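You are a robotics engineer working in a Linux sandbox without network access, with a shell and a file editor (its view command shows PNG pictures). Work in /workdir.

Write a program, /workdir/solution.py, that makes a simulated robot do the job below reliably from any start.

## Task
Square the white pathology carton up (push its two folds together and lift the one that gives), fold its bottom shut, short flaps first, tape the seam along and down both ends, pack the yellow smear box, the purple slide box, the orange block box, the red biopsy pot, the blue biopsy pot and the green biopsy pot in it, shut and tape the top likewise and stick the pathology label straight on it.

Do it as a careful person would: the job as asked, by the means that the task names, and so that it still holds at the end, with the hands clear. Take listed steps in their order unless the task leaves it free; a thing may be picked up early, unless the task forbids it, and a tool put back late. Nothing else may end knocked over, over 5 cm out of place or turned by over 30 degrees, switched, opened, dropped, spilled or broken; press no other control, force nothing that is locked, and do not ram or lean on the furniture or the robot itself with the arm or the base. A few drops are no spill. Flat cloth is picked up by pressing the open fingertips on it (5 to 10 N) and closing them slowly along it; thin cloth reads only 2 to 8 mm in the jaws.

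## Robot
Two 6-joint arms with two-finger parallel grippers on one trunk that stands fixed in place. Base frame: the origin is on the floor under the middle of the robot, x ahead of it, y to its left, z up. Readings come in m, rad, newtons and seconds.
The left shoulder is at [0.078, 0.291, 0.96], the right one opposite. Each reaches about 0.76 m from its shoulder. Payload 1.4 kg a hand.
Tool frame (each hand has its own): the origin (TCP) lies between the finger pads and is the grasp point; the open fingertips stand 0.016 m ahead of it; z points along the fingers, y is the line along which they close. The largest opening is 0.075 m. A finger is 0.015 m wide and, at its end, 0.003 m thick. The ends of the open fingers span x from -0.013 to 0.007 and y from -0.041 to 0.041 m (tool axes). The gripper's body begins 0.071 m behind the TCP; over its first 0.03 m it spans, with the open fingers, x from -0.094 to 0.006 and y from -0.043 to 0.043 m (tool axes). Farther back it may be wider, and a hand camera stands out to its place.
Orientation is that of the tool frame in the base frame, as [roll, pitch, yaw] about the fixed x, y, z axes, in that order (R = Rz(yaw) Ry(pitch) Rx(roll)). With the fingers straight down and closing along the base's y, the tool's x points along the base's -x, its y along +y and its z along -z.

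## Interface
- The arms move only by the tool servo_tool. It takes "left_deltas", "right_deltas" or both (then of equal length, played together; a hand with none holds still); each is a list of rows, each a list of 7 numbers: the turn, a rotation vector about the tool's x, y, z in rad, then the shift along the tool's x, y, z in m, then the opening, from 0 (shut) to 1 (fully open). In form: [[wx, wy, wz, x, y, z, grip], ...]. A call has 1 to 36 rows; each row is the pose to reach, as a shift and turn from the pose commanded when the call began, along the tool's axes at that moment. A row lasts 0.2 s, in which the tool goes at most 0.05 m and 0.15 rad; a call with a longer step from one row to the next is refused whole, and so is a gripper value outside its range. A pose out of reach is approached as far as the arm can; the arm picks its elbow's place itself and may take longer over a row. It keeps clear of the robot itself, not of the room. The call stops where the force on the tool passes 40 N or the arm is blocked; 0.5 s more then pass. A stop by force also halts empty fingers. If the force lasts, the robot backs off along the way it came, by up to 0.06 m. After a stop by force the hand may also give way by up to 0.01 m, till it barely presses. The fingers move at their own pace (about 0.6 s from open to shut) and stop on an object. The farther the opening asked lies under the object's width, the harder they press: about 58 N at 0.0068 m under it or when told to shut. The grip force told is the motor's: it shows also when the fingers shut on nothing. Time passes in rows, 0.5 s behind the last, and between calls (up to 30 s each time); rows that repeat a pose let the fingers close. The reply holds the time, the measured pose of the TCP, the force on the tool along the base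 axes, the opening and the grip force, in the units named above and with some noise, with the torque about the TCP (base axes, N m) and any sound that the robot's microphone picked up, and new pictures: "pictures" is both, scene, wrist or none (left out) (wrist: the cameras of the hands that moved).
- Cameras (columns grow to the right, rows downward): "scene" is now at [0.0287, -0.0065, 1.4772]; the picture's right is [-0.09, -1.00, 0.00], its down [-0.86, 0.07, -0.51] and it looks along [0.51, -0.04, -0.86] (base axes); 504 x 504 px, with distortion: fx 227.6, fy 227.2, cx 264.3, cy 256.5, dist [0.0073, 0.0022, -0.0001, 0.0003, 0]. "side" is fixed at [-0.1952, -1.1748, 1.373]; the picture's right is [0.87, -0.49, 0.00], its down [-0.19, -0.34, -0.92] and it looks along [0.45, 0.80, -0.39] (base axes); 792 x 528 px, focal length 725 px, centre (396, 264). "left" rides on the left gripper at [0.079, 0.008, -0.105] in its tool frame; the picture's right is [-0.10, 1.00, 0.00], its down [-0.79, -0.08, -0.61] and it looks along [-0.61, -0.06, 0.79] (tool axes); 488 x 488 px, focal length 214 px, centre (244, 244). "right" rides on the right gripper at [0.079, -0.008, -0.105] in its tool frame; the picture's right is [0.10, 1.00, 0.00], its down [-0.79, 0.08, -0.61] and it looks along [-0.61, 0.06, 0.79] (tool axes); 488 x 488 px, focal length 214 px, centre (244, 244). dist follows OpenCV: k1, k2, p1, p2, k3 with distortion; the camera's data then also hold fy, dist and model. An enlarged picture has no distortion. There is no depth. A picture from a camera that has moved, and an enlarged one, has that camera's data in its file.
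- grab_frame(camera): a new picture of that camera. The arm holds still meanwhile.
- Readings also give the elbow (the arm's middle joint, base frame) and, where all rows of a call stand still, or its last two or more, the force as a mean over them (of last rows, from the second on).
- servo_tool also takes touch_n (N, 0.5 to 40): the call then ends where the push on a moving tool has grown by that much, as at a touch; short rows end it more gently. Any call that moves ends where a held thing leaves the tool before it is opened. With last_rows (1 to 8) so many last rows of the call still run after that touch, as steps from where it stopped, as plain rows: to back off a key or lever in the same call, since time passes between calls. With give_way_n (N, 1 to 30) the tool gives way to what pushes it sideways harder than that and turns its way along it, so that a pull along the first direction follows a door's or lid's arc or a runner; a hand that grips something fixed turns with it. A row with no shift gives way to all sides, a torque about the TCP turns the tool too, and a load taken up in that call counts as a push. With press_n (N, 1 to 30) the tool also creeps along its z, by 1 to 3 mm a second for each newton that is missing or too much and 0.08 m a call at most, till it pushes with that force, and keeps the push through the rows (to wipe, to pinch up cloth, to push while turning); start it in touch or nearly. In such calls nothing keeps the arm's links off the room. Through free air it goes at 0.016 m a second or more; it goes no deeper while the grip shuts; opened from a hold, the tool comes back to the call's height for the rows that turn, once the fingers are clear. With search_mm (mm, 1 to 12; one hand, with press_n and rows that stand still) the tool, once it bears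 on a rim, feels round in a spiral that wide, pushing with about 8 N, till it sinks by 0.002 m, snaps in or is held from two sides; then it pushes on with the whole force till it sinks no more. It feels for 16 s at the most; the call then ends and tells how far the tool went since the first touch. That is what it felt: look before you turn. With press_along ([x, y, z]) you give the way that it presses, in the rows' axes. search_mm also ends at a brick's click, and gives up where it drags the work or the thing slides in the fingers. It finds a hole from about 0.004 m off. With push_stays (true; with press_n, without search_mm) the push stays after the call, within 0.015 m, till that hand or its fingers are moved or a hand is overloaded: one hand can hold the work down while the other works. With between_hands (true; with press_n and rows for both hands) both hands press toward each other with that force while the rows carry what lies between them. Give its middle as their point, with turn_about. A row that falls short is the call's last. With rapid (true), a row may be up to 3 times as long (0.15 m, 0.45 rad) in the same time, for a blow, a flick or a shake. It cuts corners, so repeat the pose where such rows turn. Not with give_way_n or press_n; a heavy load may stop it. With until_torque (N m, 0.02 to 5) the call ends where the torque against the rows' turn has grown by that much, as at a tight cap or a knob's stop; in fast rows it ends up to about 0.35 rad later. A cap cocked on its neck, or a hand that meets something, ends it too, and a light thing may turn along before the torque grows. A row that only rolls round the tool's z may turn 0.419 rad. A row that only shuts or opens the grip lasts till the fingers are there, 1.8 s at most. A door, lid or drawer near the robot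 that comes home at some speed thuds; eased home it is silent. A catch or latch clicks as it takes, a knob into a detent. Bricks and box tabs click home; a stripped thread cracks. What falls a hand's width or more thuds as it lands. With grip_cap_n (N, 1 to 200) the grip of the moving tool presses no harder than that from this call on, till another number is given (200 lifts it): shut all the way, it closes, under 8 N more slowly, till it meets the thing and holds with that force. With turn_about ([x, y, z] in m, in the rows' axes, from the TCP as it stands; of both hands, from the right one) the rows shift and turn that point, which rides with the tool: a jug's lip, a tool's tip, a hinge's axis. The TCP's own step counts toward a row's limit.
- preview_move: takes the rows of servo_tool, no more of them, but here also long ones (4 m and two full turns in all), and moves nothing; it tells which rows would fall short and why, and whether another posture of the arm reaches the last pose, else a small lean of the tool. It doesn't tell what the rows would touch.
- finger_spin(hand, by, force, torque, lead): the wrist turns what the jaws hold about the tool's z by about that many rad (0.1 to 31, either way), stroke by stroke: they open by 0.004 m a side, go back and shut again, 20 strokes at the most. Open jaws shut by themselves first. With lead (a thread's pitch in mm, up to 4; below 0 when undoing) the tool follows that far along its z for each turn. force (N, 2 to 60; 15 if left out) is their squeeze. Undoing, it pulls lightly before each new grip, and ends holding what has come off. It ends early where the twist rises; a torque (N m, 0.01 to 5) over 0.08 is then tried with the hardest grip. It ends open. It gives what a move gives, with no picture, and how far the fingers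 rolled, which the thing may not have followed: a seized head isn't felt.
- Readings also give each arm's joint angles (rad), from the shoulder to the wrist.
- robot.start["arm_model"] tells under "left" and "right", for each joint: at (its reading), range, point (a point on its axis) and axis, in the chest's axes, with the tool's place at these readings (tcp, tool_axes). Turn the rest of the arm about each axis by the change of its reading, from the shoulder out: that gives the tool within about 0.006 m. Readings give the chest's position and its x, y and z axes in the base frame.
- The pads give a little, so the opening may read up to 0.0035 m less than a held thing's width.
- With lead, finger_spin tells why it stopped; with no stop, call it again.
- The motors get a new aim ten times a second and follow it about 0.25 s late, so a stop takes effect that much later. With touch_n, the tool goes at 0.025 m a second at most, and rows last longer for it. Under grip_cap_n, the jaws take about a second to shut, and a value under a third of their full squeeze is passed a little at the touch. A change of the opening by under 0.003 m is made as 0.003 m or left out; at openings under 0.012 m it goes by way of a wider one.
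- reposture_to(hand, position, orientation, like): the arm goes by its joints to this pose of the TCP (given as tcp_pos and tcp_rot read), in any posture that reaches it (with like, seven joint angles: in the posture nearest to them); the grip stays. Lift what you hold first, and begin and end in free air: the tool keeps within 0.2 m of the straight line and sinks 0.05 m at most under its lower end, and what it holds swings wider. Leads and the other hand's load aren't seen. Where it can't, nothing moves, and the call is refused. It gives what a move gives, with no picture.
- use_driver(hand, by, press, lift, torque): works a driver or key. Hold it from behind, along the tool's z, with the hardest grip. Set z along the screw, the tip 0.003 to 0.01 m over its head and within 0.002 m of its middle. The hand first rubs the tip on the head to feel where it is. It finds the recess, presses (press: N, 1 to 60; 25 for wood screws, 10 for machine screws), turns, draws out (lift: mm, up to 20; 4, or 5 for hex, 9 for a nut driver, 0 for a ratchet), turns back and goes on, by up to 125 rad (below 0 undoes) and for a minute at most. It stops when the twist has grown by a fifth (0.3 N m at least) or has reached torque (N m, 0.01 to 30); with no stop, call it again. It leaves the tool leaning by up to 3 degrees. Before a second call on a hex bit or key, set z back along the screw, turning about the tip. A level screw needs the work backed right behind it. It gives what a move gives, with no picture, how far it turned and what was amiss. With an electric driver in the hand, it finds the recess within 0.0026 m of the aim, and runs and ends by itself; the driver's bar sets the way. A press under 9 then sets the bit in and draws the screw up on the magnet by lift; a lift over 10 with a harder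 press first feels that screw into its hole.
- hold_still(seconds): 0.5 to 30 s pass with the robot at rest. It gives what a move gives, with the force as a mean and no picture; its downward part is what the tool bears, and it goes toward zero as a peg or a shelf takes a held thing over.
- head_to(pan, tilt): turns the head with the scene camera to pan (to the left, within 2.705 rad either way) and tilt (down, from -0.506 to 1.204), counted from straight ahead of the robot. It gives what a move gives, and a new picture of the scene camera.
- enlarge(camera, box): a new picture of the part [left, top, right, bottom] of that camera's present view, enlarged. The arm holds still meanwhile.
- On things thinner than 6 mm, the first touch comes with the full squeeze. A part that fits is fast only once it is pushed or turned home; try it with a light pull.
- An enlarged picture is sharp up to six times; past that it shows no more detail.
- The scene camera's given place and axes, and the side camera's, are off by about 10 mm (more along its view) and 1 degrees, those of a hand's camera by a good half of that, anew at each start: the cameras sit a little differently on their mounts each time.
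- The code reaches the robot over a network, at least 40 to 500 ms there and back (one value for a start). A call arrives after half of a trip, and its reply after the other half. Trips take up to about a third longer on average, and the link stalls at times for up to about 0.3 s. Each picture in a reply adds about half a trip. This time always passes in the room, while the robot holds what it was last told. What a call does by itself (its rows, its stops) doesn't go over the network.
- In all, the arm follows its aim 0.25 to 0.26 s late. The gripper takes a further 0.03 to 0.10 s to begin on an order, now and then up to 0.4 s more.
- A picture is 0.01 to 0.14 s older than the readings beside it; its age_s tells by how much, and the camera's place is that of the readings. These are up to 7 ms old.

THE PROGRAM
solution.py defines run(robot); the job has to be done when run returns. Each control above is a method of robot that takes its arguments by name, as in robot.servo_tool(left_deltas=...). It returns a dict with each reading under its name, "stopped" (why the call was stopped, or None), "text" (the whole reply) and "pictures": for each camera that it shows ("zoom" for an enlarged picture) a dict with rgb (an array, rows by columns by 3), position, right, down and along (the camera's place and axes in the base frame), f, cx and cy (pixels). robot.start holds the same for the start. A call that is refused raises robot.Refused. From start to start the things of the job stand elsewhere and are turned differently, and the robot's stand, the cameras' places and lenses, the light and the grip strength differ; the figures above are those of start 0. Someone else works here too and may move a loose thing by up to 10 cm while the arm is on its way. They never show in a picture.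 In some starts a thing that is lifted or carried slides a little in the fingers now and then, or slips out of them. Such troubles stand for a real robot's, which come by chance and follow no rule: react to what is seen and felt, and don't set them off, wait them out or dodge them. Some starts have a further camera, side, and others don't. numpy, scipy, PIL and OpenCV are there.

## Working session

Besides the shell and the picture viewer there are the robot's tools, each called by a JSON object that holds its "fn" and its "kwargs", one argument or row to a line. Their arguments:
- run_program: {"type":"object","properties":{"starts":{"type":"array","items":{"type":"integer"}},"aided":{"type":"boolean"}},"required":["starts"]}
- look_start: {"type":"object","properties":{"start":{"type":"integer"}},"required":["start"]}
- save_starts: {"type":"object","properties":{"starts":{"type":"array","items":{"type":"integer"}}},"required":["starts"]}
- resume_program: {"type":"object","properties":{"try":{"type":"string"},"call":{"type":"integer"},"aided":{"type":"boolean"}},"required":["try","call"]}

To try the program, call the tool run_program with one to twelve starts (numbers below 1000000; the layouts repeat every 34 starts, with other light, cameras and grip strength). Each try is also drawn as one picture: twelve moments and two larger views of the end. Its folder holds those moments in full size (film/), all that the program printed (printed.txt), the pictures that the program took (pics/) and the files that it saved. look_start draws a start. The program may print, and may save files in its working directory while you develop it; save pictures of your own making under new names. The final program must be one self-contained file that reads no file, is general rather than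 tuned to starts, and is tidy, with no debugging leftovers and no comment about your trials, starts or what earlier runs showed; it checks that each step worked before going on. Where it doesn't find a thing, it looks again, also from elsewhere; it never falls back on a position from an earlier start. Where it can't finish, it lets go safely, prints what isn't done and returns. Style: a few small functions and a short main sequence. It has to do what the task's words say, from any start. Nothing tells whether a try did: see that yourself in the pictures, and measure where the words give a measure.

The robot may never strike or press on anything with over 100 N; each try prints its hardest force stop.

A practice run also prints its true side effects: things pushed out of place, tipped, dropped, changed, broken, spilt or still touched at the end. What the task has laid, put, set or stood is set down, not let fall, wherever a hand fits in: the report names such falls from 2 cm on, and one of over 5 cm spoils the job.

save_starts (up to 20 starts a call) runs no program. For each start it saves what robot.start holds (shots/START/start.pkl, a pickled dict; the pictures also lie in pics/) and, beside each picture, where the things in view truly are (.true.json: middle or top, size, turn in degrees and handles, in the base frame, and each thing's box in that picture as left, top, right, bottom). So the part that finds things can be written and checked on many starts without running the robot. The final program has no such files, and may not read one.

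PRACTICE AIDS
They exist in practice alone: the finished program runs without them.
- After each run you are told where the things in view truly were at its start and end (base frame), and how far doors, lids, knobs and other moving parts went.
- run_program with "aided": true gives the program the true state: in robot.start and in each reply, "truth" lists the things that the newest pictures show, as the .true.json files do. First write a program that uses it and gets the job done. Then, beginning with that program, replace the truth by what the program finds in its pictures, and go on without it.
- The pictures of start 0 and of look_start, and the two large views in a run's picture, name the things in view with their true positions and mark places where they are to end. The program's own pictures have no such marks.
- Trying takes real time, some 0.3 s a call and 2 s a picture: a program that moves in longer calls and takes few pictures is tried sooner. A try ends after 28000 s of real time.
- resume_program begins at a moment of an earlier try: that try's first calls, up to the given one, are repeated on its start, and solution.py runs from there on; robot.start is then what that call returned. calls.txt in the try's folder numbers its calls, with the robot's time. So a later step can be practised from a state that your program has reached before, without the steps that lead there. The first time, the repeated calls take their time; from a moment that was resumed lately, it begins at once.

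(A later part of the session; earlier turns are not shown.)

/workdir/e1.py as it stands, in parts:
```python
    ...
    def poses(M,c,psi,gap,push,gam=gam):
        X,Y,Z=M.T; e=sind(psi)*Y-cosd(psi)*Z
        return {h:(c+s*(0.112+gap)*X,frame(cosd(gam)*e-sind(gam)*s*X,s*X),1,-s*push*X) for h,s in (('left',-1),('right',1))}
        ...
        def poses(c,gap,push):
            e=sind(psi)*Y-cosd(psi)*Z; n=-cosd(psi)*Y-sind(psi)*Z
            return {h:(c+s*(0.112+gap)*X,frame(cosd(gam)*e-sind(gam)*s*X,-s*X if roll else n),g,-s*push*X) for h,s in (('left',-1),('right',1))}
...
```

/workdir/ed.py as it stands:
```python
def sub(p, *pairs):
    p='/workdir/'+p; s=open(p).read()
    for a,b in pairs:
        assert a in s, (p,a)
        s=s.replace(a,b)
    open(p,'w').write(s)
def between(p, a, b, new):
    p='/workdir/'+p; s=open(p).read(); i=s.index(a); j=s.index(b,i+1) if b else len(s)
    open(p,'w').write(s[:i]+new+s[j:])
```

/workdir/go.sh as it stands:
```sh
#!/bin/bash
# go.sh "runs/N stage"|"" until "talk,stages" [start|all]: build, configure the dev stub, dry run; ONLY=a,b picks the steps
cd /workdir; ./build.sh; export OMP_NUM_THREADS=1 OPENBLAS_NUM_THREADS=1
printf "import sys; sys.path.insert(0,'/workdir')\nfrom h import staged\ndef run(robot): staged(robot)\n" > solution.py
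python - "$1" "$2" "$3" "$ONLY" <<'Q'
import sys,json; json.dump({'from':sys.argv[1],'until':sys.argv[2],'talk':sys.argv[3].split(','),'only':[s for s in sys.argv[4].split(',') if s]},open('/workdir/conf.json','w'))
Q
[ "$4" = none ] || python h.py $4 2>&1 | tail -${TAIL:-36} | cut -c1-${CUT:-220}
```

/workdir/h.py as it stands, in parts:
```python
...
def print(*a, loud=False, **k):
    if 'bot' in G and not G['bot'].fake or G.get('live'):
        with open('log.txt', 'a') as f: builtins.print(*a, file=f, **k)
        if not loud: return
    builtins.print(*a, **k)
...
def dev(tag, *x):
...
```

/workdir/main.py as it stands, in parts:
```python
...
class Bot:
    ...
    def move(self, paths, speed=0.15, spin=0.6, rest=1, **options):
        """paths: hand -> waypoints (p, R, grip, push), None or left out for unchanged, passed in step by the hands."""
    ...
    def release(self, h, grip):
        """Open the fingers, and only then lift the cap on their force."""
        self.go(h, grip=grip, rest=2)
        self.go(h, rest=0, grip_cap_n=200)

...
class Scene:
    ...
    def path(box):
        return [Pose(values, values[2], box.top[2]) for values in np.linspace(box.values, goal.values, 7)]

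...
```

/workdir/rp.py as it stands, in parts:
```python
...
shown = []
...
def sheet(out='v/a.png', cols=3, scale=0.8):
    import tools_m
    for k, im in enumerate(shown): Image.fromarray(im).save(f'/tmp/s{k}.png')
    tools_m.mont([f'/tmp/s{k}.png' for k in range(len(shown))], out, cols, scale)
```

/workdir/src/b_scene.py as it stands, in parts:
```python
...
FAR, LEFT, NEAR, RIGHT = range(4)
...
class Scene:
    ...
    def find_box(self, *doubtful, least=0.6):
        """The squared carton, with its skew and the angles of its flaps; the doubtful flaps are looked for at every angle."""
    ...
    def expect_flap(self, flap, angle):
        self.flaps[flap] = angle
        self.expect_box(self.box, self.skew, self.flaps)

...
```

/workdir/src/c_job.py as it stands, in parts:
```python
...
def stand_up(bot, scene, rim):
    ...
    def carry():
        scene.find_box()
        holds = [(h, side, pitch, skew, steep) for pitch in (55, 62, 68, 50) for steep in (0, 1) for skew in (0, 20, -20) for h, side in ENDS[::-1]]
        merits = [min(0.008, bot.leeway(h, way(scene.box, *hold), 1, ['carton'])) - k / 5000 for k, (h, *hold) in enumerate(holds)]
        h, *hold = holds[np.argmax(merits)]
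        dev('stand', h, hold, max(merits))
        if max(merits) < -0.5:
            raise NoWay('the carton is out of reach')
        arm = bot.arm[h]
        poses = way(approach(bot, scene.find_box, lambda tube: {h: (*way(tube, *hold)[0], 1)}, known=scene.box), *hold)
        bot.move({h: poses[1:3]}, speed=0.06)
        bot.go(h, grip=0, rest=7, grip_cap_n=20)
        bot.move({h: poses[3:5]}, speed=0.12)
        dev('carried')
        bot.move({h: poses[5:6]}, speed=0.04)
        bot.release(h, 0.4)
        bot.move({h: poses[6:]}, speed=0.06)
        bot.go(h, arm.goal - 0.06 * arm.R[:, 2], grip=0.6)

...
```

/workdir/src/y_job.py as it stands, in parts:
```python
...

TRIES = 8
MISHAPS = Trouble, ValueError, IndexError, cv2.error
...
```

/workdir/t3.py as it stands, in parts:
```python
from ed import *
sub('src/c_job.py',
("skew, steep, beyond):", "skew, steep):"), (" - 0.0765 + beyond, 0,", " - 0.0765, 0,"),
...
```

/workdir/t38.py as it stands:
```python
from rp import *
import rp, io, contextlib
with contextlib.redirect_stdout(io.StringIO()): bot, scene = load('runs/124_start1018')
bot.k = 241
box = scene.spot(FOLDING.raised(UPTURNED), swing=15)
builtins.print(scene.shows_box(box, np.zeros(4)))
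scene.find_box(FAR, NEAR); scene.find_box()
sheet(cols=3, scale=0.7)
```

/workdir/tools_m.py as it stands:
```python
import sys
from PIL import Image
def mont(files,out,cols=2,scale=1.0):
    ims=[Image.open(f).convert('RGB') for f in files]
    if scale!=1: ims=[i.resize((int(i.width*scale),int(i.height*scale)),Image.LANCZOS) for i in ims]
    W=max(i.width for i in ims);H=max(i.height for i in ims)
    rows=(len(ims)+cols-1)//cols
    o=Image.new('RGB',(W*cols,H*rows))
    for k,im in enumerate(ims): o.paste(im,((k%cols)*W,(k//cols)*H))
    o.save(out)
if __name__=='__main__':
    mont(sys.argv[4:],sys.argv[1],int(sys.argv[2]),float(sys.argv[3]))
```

View /workdir/v/a.png

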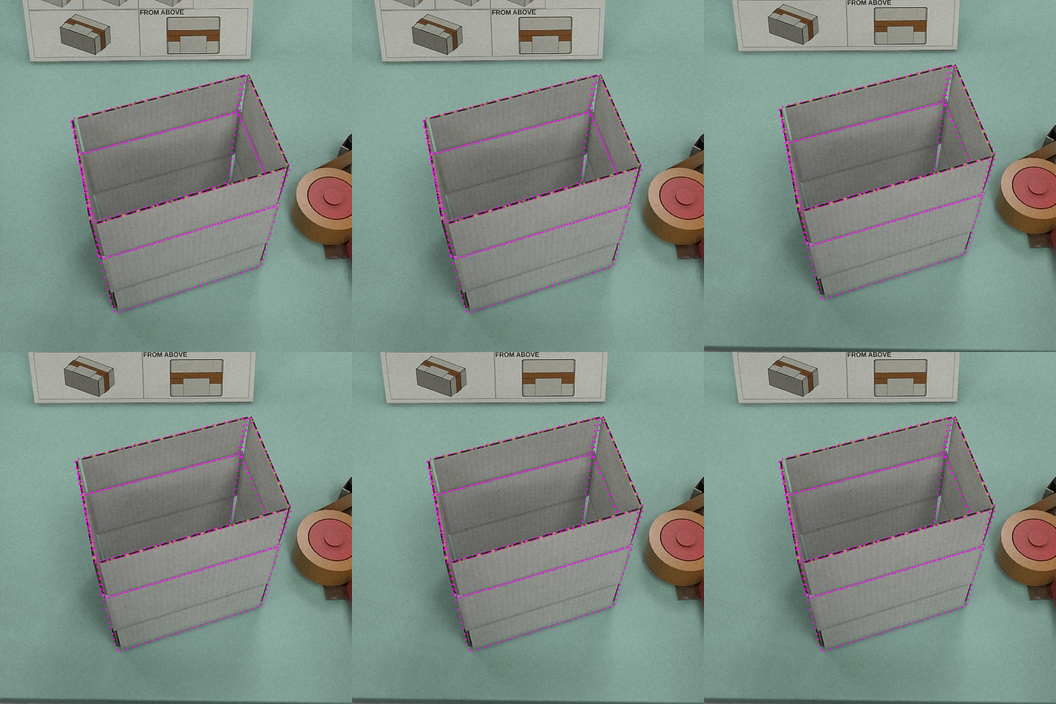

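```bash
cd /workdir && sed -n 244,300p runs/124_start1018/calls.txt | awk '{printf "%s:%s:%s ", $1, $2, substr($4,1,3)}'; cat >> t38.py <<'E'
shown.clear()
scene.find_box(); scene.expect_flap(RIGHT, 45); scene.find_box(); scene.find_box();  scene.expect_flap(LEFT, 45); scene.find_box(); scene.find_box()
shown[:] = shown[1::2][:6]
sheet(cols=3, scale=0.8)
E
OMP_NUM_THREADS=1 python t38.py | tail -n +8; cat src/a_motion.py
```

```text
244:331.7:hea 245:331.8:enl 246:333.4:ser 247:334.5:ser 248:335.5:ser 249:336.5:ser 250:337.5:ser 251:338.6:ser 252:339.6:ser 253:340.6:ser 254:346.0:ser 255:348.8:ser 256:349.9:hea 257:350.0:enl 258:351.8:ser 259:354.9:ser 260:357.7:ser 261:358.7:hea 262:358.8:enl 263:360.4:ser 264:361.6:ser 265:362.6:ser 266:363.6:ser 267:364.5:ser 268:368.8:ser 269:371.6:ser 270:374.4:ser 271:376.0:ser 272:378.9:ser 273:381.2:ser 274:382.3:hea 275:382.4:enl 276:384.0:ser 277:384.8:ser 278:385.8:ser 279:386.8:ser 280:387.8:ser 281:388.9:ser 282:389.9:ser 283:390.8:ser 284:391.8:ser 285:392.8:ser 286:394.2:ser 287:395.6:ser 288:396.8:hea 289:397.0:enl 290:398.5:hea 291:398.6:enl 292:401.6:ser 293:402.9:ser 294:405.5:ser 295:407.7:ser 296:408.8:hea 297:408.9:enl 298:410.4:ser 299:411.6:ser 300:412.6:ser fit 253 carton 0.92/436 [408 4 19 -4 3 2 2 -2]
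fit 253 carton2 0.92/435 [408 4 19 -4 3 2 2 -2]
fit 261 carton 0.93/406 [405 20 17 1 3 2 2 48]
fit 261 carton2 0.92/397 [405 21 17 2 3 3 2 48]
fit 267 carton 0.86/376 [405 21 17 1 3 4 2 50]
fit 267 carton2 0.84/378 [405 21 17 1 3 4 2 50]
fit 279 carton 0.75/365 [408 9 22 -3 4 43 3 52]
fit 279 carton2 0.80/367 [408 9 23 -5 3 42 2 51]
fit 279 carton 0.81/379 [408 9 23 -4 3 43 2 52]
fit 279 carton2 0.81/367 [408 9 23 -5 3 43 2 51]
fit 284 carton 0.86/362 [407 9 23 -5 3 44 2 51]
fit 284 carton2 0.86/361 [407 9 23 -5 3 44 2 52]
"""Squares a flat carton up, shuts and tapes its bottom, packs it, shuts and tapes its top and labels it."""
import contextlib
import copy
import itertools
import re

import cv2
import numpy as np
from scipy.optimize import least_squares
from scipy.spatial.transform import Rotation

HANDS = ('left', 'right')
ENDS = (('left', 1), ('right', -1))
TABLE = 0.74
Z = np.array([0., 0., 1.])
NO_PUSH = np.zeros(3)


class Trouble(Exception):
    """A step did not work."""


class Unseen(Trouble):
    """A thing is not seen, or not as it should be."""


class NoWay(Trouble):
    """A hand cannot get to a pose."""


class Stopped(Trouble):
    """The robot has cut a move short."""


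# ---------------------------------------------------------------- geometry

def sind(a):
    return np.sin(np.radians(a))


def cosd(a):
    return np.cos(np.radians(a))


def unit(v):
    return np.asarray(v, float) / np.linalg.norm(v)


def bearing(v):
    return np.degrees(np.arctan2(v[1], v[0]))


def wrap(a, period=360):
    return (a + period / 2) % period - period / 2


def turn(v):
    return Rotation.from_rotvec(v).as_matrix()


def turn_of(R):
    return Rotation.from_matrix(R).as_rotvec()


def yawed(a):
    return turn(np.radians(a) * Z)


def toward(start, end, share):
    """The pose (p, R, ...) that lies a share of the way between two."""
    return start[0] + share * (end[0] - start[0]), start[1] @ turn(share * turn_of(start[1].T @ end[1])), *end[2:]


def frame(z, x):
    z = unit(z)
    x = unit(x - z * (x @ z))
    return np.column_stack([x, np.cross(z, x), z])


def lean(ahead, side, pitch, tilt=0):
    """Tool frame that points down, pitched toward ahead and tilted toward side, with its camera behind."""
    return frame(sind(pitch) * ahead + cosd(pitch) * (sind(tilt) * side - cosd(tilt) * Z), -ahead)


def grid(*lines):
    return np.stack(np.meshgrid(*lines), -1).reshape(-1, len(lines))


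def beads(*segments):
    """Spheres (x, y, z, radius) along segments (start, end, radius)."""
    rows = [np.r_[p, r] for a, b, r in segments
            for p in np.linspace(a, b, 2 + int(np.linalg.norm(np.subtract(b, a)) / max(r, 0.012)))]
    return np.array(rows).reshape(-1, 4)


def distance(points, block):
    """Signed distance of points from a block (centre, axes, half sizes)."""
    centre, axes, half = block
    d = np.abs((points - centre) @ axes) - half
    return np.linalg.norm(np.maximum(d, 0), axis=-1) + np.minimum(d.max(-1), 0)


# ---------------------------------------------------------------- arms

class Chain:
    """Kinematics of one arm."""
    USED = [0, 1, 3, 4, 5, 6]
    SHY = np.array([1, 1, 14, 1, 1, 1])  # A straight elbow does not bend again.

    def __init__(self, start, name):
        model, chest = start['arm_model'][name], np.array(start['chest position'])
        self.zero = np.array(model['at'])[self.USED]
        self.low, self.high = np.array(model['range'])[self.USED].T
        self.points = np.array(model['point'])[self.USED] + chest
        self.axes = np.array([unit(a) for a in np.array(model['axis'])[self.USED]])
        self.cross = np.array([np.cross(np.eye(3), a) for a in self.axes])
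        self.tcp = np.array(model['tcp']) + chest
        self.tool = Rotation.from_matrix(np.array(model['tool_axes']).T).as_matrix()

    def links(self, q):
        """Tool place and frame, joint places and joint axes, for one posture or many."""
        d = (np.asarray(q) - self.zero)[..., None, None]
        turns = np.eye(3) + np.sin(d) * self.cross + (1 - np.cos(d)) * (self.cross @ self.cross)
        R, t = np.broadcast_to(np.eye(3), d.shape[:-3] + (3, 3)), 0
        points, axes = [], []
        for k, (p, a) in enumerate(zip(self.points, self.axes)):
            points.append(R @ p + t)
            axes.append(R @ a)
            R = R @ turns[..., k, :, :]
            t = points[-1] - R @ p
        return R @ self.tcp + t, R @ self.tool, np.stack(points, -2), np.stack(axes, -2)

    def pose(self, q):
        return self.links(q)[:2]

    def jacobian(self, q):
        p, _, points, axes = self.links(q)
        return np.vstack([np.cross(axes, p - points).T, axes.T])

    def near(self, p, R, q, rounds=40, tip=NO_PUSH, margin=0):
        """The posture next to q that comes nearest to a pose of the tip, and by how much it misses; the turn gives way first."""
        low, high = self.low + margin * self.SHY, self.high - margin
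        for _ in range(rounds):
            p0, R0, points, axes = self.links(q)
            p0 = p0 + R0 @ tip
            miss = np.r_[p - p0, 0.03 * turn_of(R @ R0.T)]
            J = np.vstack([np.cross(axes, p0 - points).T, 0.03 * axes.T])
            for _ in range(3):
                step = J.T @ np.linalg.solve(J @ J.T + 2e-5 * np.eye(6), miss)
                free = np.where(step > 0, q < high, q > low) | (step == 0)
                if free.all():
                    break
                J *= free
            q = np.clip(q + step * 0.4 / max(0.4, np.abs(step).max()), low, high)
            if np.abs(step).max() < 1e-4:
                break
        return q, np.linalg.norm(miss)

    def solve(self, p, R, tip=NO_PUSH, most=1e-4):
        """A posture for a pose of the tip, or None."""
        facing = np.radians(bearing(p - R @ (tip + [0.044, 0, 0.15]) - self.points[0])) * self.axes[0][2]
        found = []
        for roll in (0, -1.6, 1.6):
            found.append(self.near(p, R, np.array([facing, 0.4, 1.4, 0.6, 1.57, roll]), 25, tip, 0.04))
            if found[-1][1] < 1e-4:
                break
        q, miss = min(found, key=lambda result: result[1])
        return q if miss < most else None

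    def slack(self, q):
        return np.minimum(q - self.low, self.high - q).min()


class Arm:
    """One arm: where its tip is wanted, how hard it is to push, and the command that makes the soft joints do so.
    told is the arm as its readings and commands have it; chain is the arm with the offsets of its joints and its base."""
    MISS = 0.008
    STIFFNESS = np.array([80., 80., 80., 10., 10., 10.])
    FRICTION, DRAG = np.array([[0.0045, 0.0078, 0.006, 0.0195, 0.0195, 0.016], [0.001, 0.002, 0.0023, 0.0057, 0.004, 0.004]])
    SAG = np.array([0, -0.0038, -0.0036, 0, 0, 0])
    PALM = beads(*[((x, -0.028, -0.086), (x, 0.028, -0.086), 0.017) for x in (-0.079, -0.044, -0.009)],
                 ((-0.044, 0, -0.125), (-0.044, 0, -0.17), 0.036),
                 ((0.085, 0, -0.108), (0.085, 0, -0.108), 0.022), ((0.085, 0, -0.108), (-0.01, 0, -0.14), 0.008))
    FINGER = beads(((0.004, 0.001, 0.014), (0.002, 0.007, -0.015), 0.003), ((0.002, 0.007, -0.015), (-0.004, 0.015, -0.06), 0.009),
                   ((-0.011, 0.001, 0.014), (-0.036, 0.005, -0.017), 0.003), ((-0.036, 0.005, -0.017), (-0.083, 0.008, -0.056), 0.006),
                   ((-0.02, 0.015, -0.035), (-0.055, 0.015, -0.058), 0.01))

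    def __init__(self, name, start):
        self.name = name
        self.told, self.chain = Chain(start, name), Chain(start, name)
        self.limits = np.array([self.told.low + 0.028 * Chain.SHY, self.told.high - 0.035])
        self.grip = 1.0
        self.tip = np.zeros(3)
        self.read(start)
        self.sent = self.reading
        self.restart()
        self.drop()

    def read(self, reply):
        self.reading = np.array(reply[self.name + '_tcp_pos']), Rotation.from_euler('xyz', reply[self.name + '_tcp_rot']).as_matrix()
        self.q = self.told.near(*self.reading, np.array(reply[self.name + '_joint angles'])[Chain.USED], 5)[0]
        self.pos, self.rot = self.chain.pose(self.q)
        self.width = reply[self.name + '_gripper_width']

    def restart(self):
        self.p, self.R = self.pos, self.rot
        self.wanted = self.turned = self.q
        self.push = NO_PUSH
        self.way, self.bend, self.trim, self.friction = np.zeros((4, 6))

    def correct(self, offsets, shift):
        self.chain.zero, self.chain.points, self.chain.tcp = self.told.zero - offsets, self.told.points + shift, self.told.tcp + shift
        (self.pos, self.rot), (self.p, self.R) = self.chain.pose(self.q), self.chain.pose(self.wanted)

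    def take(self, weight, centre, shape):
        self.weight, self.centre, self.cargo = weight, np.asarray(centre, float), shape
        self.source, self.span = (self.p, self.R), self.width

    def drop(self):
        self.take(0.0, NO_PUSH, beads())

    @contextlib.contextmanager
    def bare(self):
        """Leave what the hand holds out of its body for a while."""
        cargo, self.cargo = self.cargo, beads()
        try:
            yield
        finally:
            self.cargo = cargo

    @property
    def at(self):
        return self.pos + self.rot @ self.tip

    @property
    def goal(self):
        return self.p + self.R @ self.tip

    def holds(self, width):
        return abs(self.width - width) < 0.006

    def error(self):
        return np.linalg.norm(self.at - self.goal) + 0.1 * np.linalg.norm(turn_of(self.rot @ self.R.T))

    def posture(self, p, R, most=1e-4):
        return self.chain.solve(p, R, self.tip, most)

    def reaches(self, *poses):
        return all(self.posture(*pose[:2]) is not None for pose in poses)

    def softness(self, way):
        """How far the tool's command has to lead for each newton that the tip pushes this way."""
        J = self.chain.jacobian(self.wanted)
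        return np.linalg.norm(J[:3] @ (J.T @ np.r_[way, np.cross(self.R @ self.tip, way)] / self.STIFFNESS))

    def lead(self):
        return self.way * self.friction + self.bend

    def command(self):
        return (*self.told.pose(np.clip(self.wanted + self.lead() + self.trim, *self.limits)), self.grip)

    def row(self, p, R, grip):
        p0, R0 = self.sent
        return np.r_[turn_of(R0.T @ R), R0.T @ (p - p0), grip]

    def aim(self, q, grip, push):
        """The joints give under the push and the load, and their friction grows with all that they bear."""
        self.p, self.R, points, axes = self.chain.links(q)
        self.wanted, self.grip, self.push = q, grip, push

        def torque(place, force, joints=6):
            return (np.cross(place - points, force) * axes).sum(1) * (np.arange(6) < joints)

        pushing, lifting = torque(self.goal, push), torque(self.p + self.R @ self.centre, self.weight * Z)
        own = (torque(points[1:3].mean(0), 15 * Z, 2) + torque(points[2:4].mean(0), 12 * Z, 3) + torque(points[4], 6 * Z, 4)
               + torque(self.p - self.R @ [0.03, 0, 0.1], 8 * Z))
        self.bend = (pushing + lifting) / self.STIFFNESS + self.SAG
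        self.friction = self.FRICTION + self.DRAG * np.abs(pushing + lifting + own)
        urge = q + 0.15 * pushing / self.STIFFNESS
        turns = np.abs(urge - self.turned) > 0.0015
        self.way = np.where(turns, np.sign(urge - self.turned), self.way)
        self.turned = np.where(turns | ((urge - self.turned) * self.way > 0), urge, self.turned)
        return self.command()

    def reach(self, p, R, grip, push):
        q, miss = self.chain.near(p, R, self.wanted, tip=self.tip, margin=0.04)
        dev('miss', self.name, miss)
        if miss > self.MISS:
            raise NoWay(f'the {self.name} hand cannot reach {np.round(p, 3)}')
        return self.aim(q, grip, push)

    def learn(self, normal=None):
        """Trim the command by what is left of the error; in touch with a face, take the face's place as felt."""
        if normal is not None:
            self.p = self.p + normal * ((self.at - self.goal) @ normal)
            before, self.wanted = self.wanted, self.chain.near(self.p, self.R, self.wanted)[0]
            self.turned = self.turned + self.wanted - before
        error = self.wanted - self.q
        trim = self.trim + error * np.where(error * self.way > 0, 0.9, 0.4)
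        self.way = np.where(np.abs(error) > 0.003, np.sign(error), self.way)
        least, most = self.limits - self.wanted - self.lead()
        self.trim = np.clip(trim, np.minimum(least, 0), np.maximum(most, 0))
        return self.command()

    def body(self, q, grip=None):
        """Centres and radii of spheres that cover the hand, its load and the arm; the upper arm's come last."""
        p, R, points, _ = self.chain.links(q)
        finger = self.FINGER + [0, 0.0375 * (self.grip if grip is None else grip), 0, 0]
        hand = np.vstack([finger, finger * [1, -1, 1, 1], self.PALM, self.cargo])
        centres, radii = [p[..., None, :] + hand[:, :3] @ np.swapaxes(R, -1, -2)], [hand[:, 3]]
        for k, count, radius in ((3, 3, 0.046), (2, 7, 0.042), (1, 6, 0.04)):
            t = np.linspace(0, 1, count)[:, None]
            centres.append(points[..., k + 1, None, :] * (1 - t) + points[..., k, None, :] * t)
            radii.append(np.full(count, radius))
        return np.concatenate(centres, -2), np.concatenate(radii)


class Bot:
    """Both arms, and the things that their free moves go round."""

    def __init__(self, robot):
        self.robot, self.last, self.tries = robot, robot.start, 0
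        self.arm = {h: Arm(h, robot.start) for h in HANDS}
        level = np.eye(3)
        self.things = {'table': ([0.7, 0, TABLE - 0.1], level, [0.53, 1.2, 0.1]),
                       'platform': ([0.0426, 0, 0.819], level, [0.1216, 0.4354, 0.035]),
                       'mast': ([-0.02, 0, 1.2], level, [0.07, 0.07, 0.4]), 'head': ([0, 0, 1.5], level, [0.13, 0.13, 0.13])}

    def call(self, name, **arguments):
        try:
            reply = getattr(self.robot, name)(**arguments)
        except self.robot.Refused as refusal:
            raise Trouble(str(refusal)) from refusal
        if 'left_tcp_pos' in reply:
            self.last = reply
            for arm in self.arm.values():
                arm.read(reply)
        return reply

    def heard(self, sound):
        return any(line.startswith('heard') and sound in line for line in self.last['text'].split('\n'))

    def play(self, rows, **options):
        """Send rows of commanded poses (p, R, grip), in as many calls as they need; a long first step is divided.
        A row that falls short ends its call for both hands."""
        while all(rows.values()):
            parts = 1 + int(max(np.linalg.norm(self.arm[h].row(*poses[0])[:6] / np.repeat([0.3, 0.07], 3)) for h, poses in rows.items()))
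            rows = {h: [toward(self.arm[h].sent, poses[0], t / parts) for t in range(parts)] + poses for h, poses in rows.items()}
            deltas = {h: np.array([self.arm[h].row(*pose) for pose in poses[1:37]]) for h, poses in rows.items()}
            n = min(1 + np.argmax(np.r_[np.linalg.norm(d[:-1, :3], axis=1) > 1.8, True]) for d in deltas.values())
            reply = self.call('servo_tool', rapid=True, **{h + '_deltas': d[:n].tolist() for h, d in deltas.items()}, **options)
            short = re.findall(r'(\w+) hand out of reach.*?row (\d+).*?short by ([\d.]+)', reply['text'])
            n = min([n] + [int(row) for _, row, _ in short])
            for h, poses in rows.items():
                lack = sum(float(way) for hand, _, way in short if hand == h)
                self.arm[h].sent = toward(poses[n], poses[n - 1], lack / max(lack, np.linalg.norm(poses[n][0] - poses[n - 1][0]), 1e-6))[:2]
            self.check_stop(rows)
            rows = {h: poses[max(n, parts) + 1:] for h, poses in rows.items()}

    def renew(self, h):
        """Rows count from the last command, so their errors add up; this tells a free hand its whole pose anew."""
        arm = self.arm[h]
        arm.way = np.sign(arm.wanted - arm.q)
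        p, R, _ = arm.command()
        with contextlib.suppress(Trouble):
            self.call('reposture_to', hand=h, position=p.tolist(), orientation=Rotation.from_matrix(R).as_euler('xyz').tolist(),
                      like=np.insert(arm.q, 2, 0).tolist())
            arm.sent = p, R
        self.check_stop([h])

    def check_stop(self, moved):
        """A stop makes both hands' commands their measured poses; a hand that was only holding takes up its push again."""
        why = self.last['stopped']
        if not why:
            return
        for h, arm in self.arm.items():
            arm.sent = arm.reading
            if h in moved or not arm.push.any():
                arm.restart()
        for h, arm in self.arm.items():
            if arm.push.any():
                push, arm.push = arm.push, NO_PUSH
                self.go(h, push=push)
        raise Stopped(why)

    def move(self, paths, speed=0.15, spin=0.6, rest=1, **options):
        """paths: hand -> waypoints (p, R, grip, push), None or left out for unchanged, passed in step by the hands."""
        rows, arms = {h: [] for h in paths}, {h: copy.copy(self.arm[h]) for h in paths}
        for k in range(max(map(len, paths.values()))):
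            legs, n = {}, 1
            for h, way in paths.items():
                arm = arms[h]
                now = (arm.goal, arm.R, arm.grip, arm.push)
                p, R, grip, push = [a if b is None else b for a, b in zip(now, (*way[min(k, len(way) - 1)], None, None, None))]
                legs[h] = now, p - now[0], turn_of(arm.R.T @ R), grip, push - arm.push
                n = max(n, *(np.linalg.norm(legs[h][i]) / most for i, most in ((1, 0.2 * speed), (2, 0.2 * spin), (4, 2))))
            n = int(np.ceil(n - 1e-6))
            for h, (now, shift, twist, grip, more) in legs.items():
                rows[h] += [arms[h].reach(now[0] + shift * t, now[1] @ turn(twist * t), grip, now[3] + more * t)
                            for t in np.arange(1, n + 1) / n]
        for h in paths:
            vars(self.arm[h]).update(vars(arms[h]))
        self.play({h: r + r[-1:] * rest for h, r in rows.items()}, **options)

    def go(self, h, p=None, R=None, grip=None, push=None, **options):
        self.move({h: [(p, R, grip, push)]}, **options)

    def both(self, steps, **options):
        self.move({h: [step[h] for step in steps] for h in steps[0]}, **options)

    def release(self, h, grip):
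        """Open the fingers, and only then lift the cap on their force."""
        self.go(h, grip=grip, rest=2)
        self.go(h, rest=0, grip_cap_n=200)

    def use(self, tip):
        for arm in self.arm.values():
            arm.tip = tip

    def settle(self, *hands, within=0.002, tries=2):
        for _ in range(tries):
            off = [h for h in hands or HANDS if self.arm[h].error() > within]
            if any(self.arm[h].error() > 0.07 for h in off):
                raise Trouble('a hand is held up')
            if off:
                self.play({h: [self.arm[h].learn()] * 2 for h in off})

    def track(self, steps, speed=0.05, within=0.004, most=8):
        """Pass the steps one by one; what a tip falls short by is added to its push, up to most newtons."""
        extra = {h: NO_PUSH for h in steps[0]}
        for step in steps:
            for _ in range(3):
                self.move({h: [(p, R, g, push + extra[h])] for h, (p, R, g, push) in step.items()}, speed=speed, rest=0)
                short = {h: self.arm[h].goal - self.arm[h].at for h in step}
                for h in step:
                    more = extra[h] + 180 * short[h]
                    extra[h] = more * most / max(np.linalg.norm(more), most)
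                if max(map(np.linalg.norm, short.values())) < within:
                    break

    def clearance(self, h, q, grip=None, but=()):
        """The least gap between an arm in these postures and the things, the other arm and its own shoulder."""
        arm, other = self.arm[h], self.arm[HANDS[h == 'left']]
        centres, radii = arm.body(q, grip)
        gaps = [(distance(centres, block) - radii)[..., :-6].min(-1) for name, block in self.things.items() if name not in but]
        for mine, places, sizes in ((slice(None), *other.body(other.wanted)),
                                    (slice(-16), arm.chain.points[1] - np.outer([0, 0.05, 0.1], Z), 0.035)):
            squares = (centres[..., mine, :] ** 2).sum(-1)[..., None] + (places ** 2).sum(-1) - 2 * centres[..., mine, :] @ places.T
            gaps.append((np.sqrt(np.abs(squares)) - radii[mine, None] - sizes).min((-1, -2)) - 0.015)
        return np.min(gaps, axis=0)

    def leeway(self, h, poses, grip=None, but=()):
        """The least gap round a hand at these poses, less a little where it can hardly reach them; -1 where it cannot."""
        arm = self.arm[h]
        postures = [arm.posture(*pose[:2]) for pose in poses]
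        if any(q is None for q in postures):
            return -1
        return min(0.015, self.clearance(h, np.array(postures), grip, ('table', *but)).min()) - 0.05 * max(0, 0.3 - min(map(arm.chain.slack, postures)))

    def route(self, h, goal, grip, but):
        """Postures from the present one to the goal, by way of two others where the straight way is not clear."""
        arm, chance = self.arm[h], np.random.default_rng(self.tries)
        ends = np.array([arm.wanted, goal])
        room = self.clearance(h, ends, grip, but)

        def judged(middle):
            corners = np.vstack([ends[0], middle, ends[1]])
            way = np.vstack([np.linspace(a, b, 2 + int(np.abs(b - a).max() / 0.04))[1:] for a, b in zip(corners, corners[1:])])
            wanted = np.min([np.abs(way - q).max(1) * 0.06 + r - 0.004 for q, r in zip(ends, room)], axis=0).clip(None, 0.03)
            lack = (wanted - self.clearance(h, way, grip, but)).clip(0)
            cost = 80 * np.linalg.norm(lack) + np.linalg.norm(np.diff(corners, axis=0), axis=1).sum()
            return cost, (lack / np.maximum(wanted, 0.006)).max(), middle, way

        def shifted(shift, back):
            return np.array([arm.chain.near(p + shift - back * R[:, 2], R, q, 8, margin=0.08)[0] for q, p, R in zip(ends, *arm.chain.pose(ends))])

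        best = judged(np.linspace(*ends, 4)[1:3])
        for shifts in (grid([0], [0], [0, 0.04, 0.08, 0.14]), grid([-0.08, 0], [-0.09, 0, 0.09], [0.08, 0.14, 0.2])):
            if best[1] > 0.1:
                best = min([best] + [judged(shifted(shift, back)) for shift in shifts for back in (0, 0.05)], key=lambda way: way[0])
        for k in range(1000):
            if best[1] < min(0.1 + k / 1000, 0.6):
                return best[3]
            trial = best[2] + chance.normal(0, chance.choice([0.04, 0.1, 0.25]), 6) * chance.choice([[1, 0], [0, 1], [1, 1]])[:, None]
            best = min(best, judged(np.clip(trial, arm.chain.low + 0.05 * Chain.SHY, arm.chain.high - 0.08)), key=lambda way: way[0])
        raise NoWay(f'the {h} hand finds no free way')

    def travel(self, h, p, R, grip=None, speed=0.35, but=()):
        """Move a hand's tip through free air to a pose."""
        arm = self.arm[h]
        grip = arm.grip if grip is None else grip
        goal = arm.posture(p, R, arm.MISS)
        if goal is None:
            raise NoWay(f'the {h} hand cannot reach {np.round(p, 3)}')
        dev('miss', h, 0.03 * np.linalg.norm(turn_of(R.T @ arm.chain.pose(goal)[1])))
        self.settle(h, within=0.014)
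        arm.trim = np.zeros(6)
        way = np.vstack([arm.wanted, self.route(h, goal, max(grip, arm.grip), but)])
        places, frames = arm.chain.pose(way)
        twists = Rotation.from_matrix(frames[1:] @ frames[:-1].transpose(0, 2, 1)).magnitude()
        lengths = np.max([np.linalg.norm(np.diff(places, axis=0), axis=1), 0.28 * twists, 0.28 * np.abs(np.diff(way, axis=0)).max(1)], axis=0)
        along = np.r_[0, np.cumsum(lengths + 1e-6)]
        n = 2 + int(1.3 * along[-1] / (0.2 * speed))
        t = np.arange(1, n + 1) / n
        marks = along[-1] * (0.5 * t + 0.25 * (1 - np.cos(np.pi * t)))
        rows = [arm.aim(q, grip, NO_PUSH) for q in np.column_stack([np.interp(marks, along, joint) for joint in way.T])]
        self.play({h: rows + rows[-1:]})
        if 0.009 < arm.error() < 0.07:
            dev('astray', h)
            self.renew(h)
            dev('astray', h)

    def park(self, *hands):
        """Put hands aside, out of the head camera's view of the table; if none are named, those that are free."""
        for h, side in ENDS:
            arm, out = self.arm[h], yawed(55 * side)
            place = np.array([0.25, 0.57 * side, 1.0])
            if (h in hands or not (hands or arm.weight or arm.push.any())) and np.linalg.norm(arm.p - place) > 0.01:
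                R = lean(out[:, 0], out[:, 1], 15)
                self.travel(h, place + R @ arm.tip, R)
```

View /workdir/v/a.png

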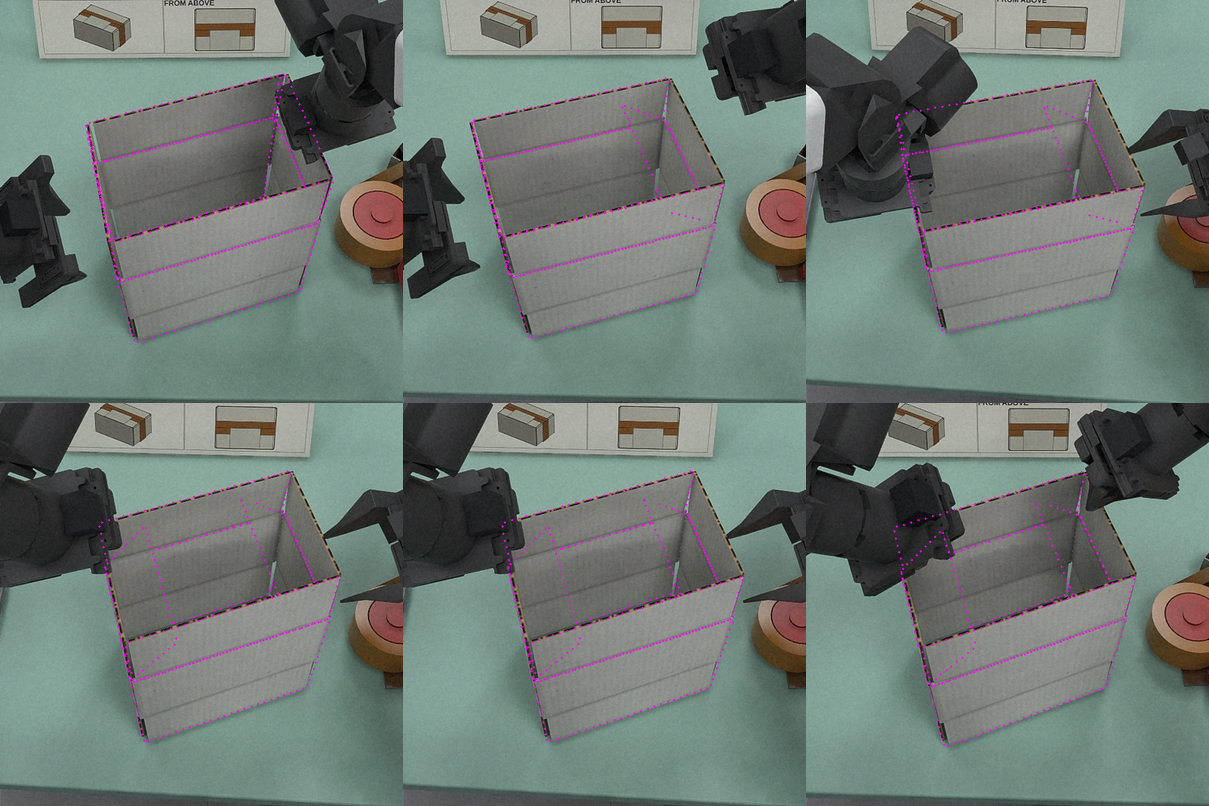

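```bash
cd /workdir && python - <<'E'
import glob, os, tools_m
fs = sorted(glob.glob('runs/124_start1017/pics/*.png'), key=lambda f: int(os.path.basename(f).split('_')[0]))
print(' '.join(os.path.basename(f)[:-4].replace('_zoom','z').replace('_left','L') for f in fs if int(os.path.basename(f).split('_')[0]) > 640 and 'scene' not in f and 'side' not in f)[:900])
E
grep -h -B1 -A3 "== stand" runs/118_*/log.txt | grep carton2 | cut -c1-200; grep -h "   stand" runs/118_*/log.txt
```

```text
643L 657z 659L 661z 665z 669z 681z 683z 686z 689z 700z 704z 706z 708z 710z 712z 714z 717z 728z 730L 740z 742L 757z 761L 763L 772z 774L 807z 810L 812L 823z 825L 840z 843L 858z 861L 863L 867z 871L 874L 878L 881L 884L 898z 901L 903L 907z 911L 914L 917L 920L 923L 937z 940L 942L 946z 950L 953L 956L 959L 962L 976z 979L 981L 985z 989L 992L 996L 999L 1002L 1016z 1019L 1021L 1025z 1029L 1032L 1036L 1039L 1042L 1056z 1059L 1061L 1065z 1069L 1072L 1076L 1079L 1082L
   stand right [-1, 55, -20, 0] 0.0072
   stand right [-1, 55, 0, 0] 0.008
   stand right [-1, 55, 0, 0] 0.008
   stand right [-1, 55, 0, 0] 0.008
   stand right [-1, 55, 0, 0] 0.008
```

```bash
cd /workdir && python tools_m.py v/a.png 5 0.48 $(for n in 661 665 669 681 683 686 689 700 704 706 708 710 712 714 717 728 740 757 772 807; do echo runs/124_start1017/pics/${n}_zoom.png; done)
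```

```text
(no output)
```

View /workdir/v/a.png

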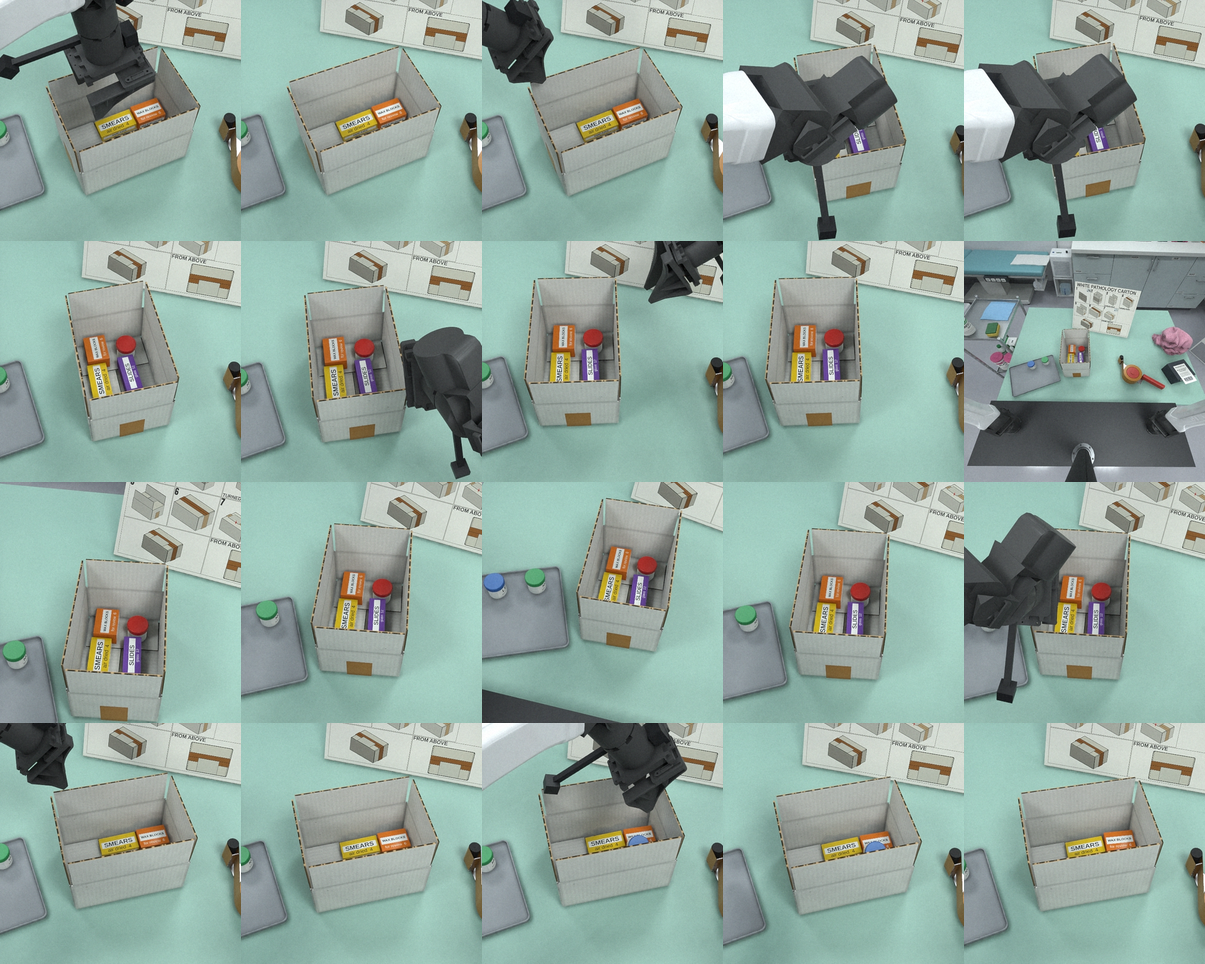

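```bash
cd /workdir && python - <<'E'
from ed import *
sub('src/c_job.py', ("""        bot.release(h, 0.4)
        bot.move({h: poses[6:]}, speed=0.06)
""", """        dev('down')
        bot.release(h, 0.4)
        dev('released')
        bot.move({h: poses[6:]}, speed=0.06)
        dev('stood')
"""))
sub('src/y_job.py', ("TRIES = 8", "TRIES = 2"))
E
./go.sh "" shorts "all" none; sed -i 's/TRIES = 2/TRIES = 8/' src/y_job.py
```

```text
(no output)
```

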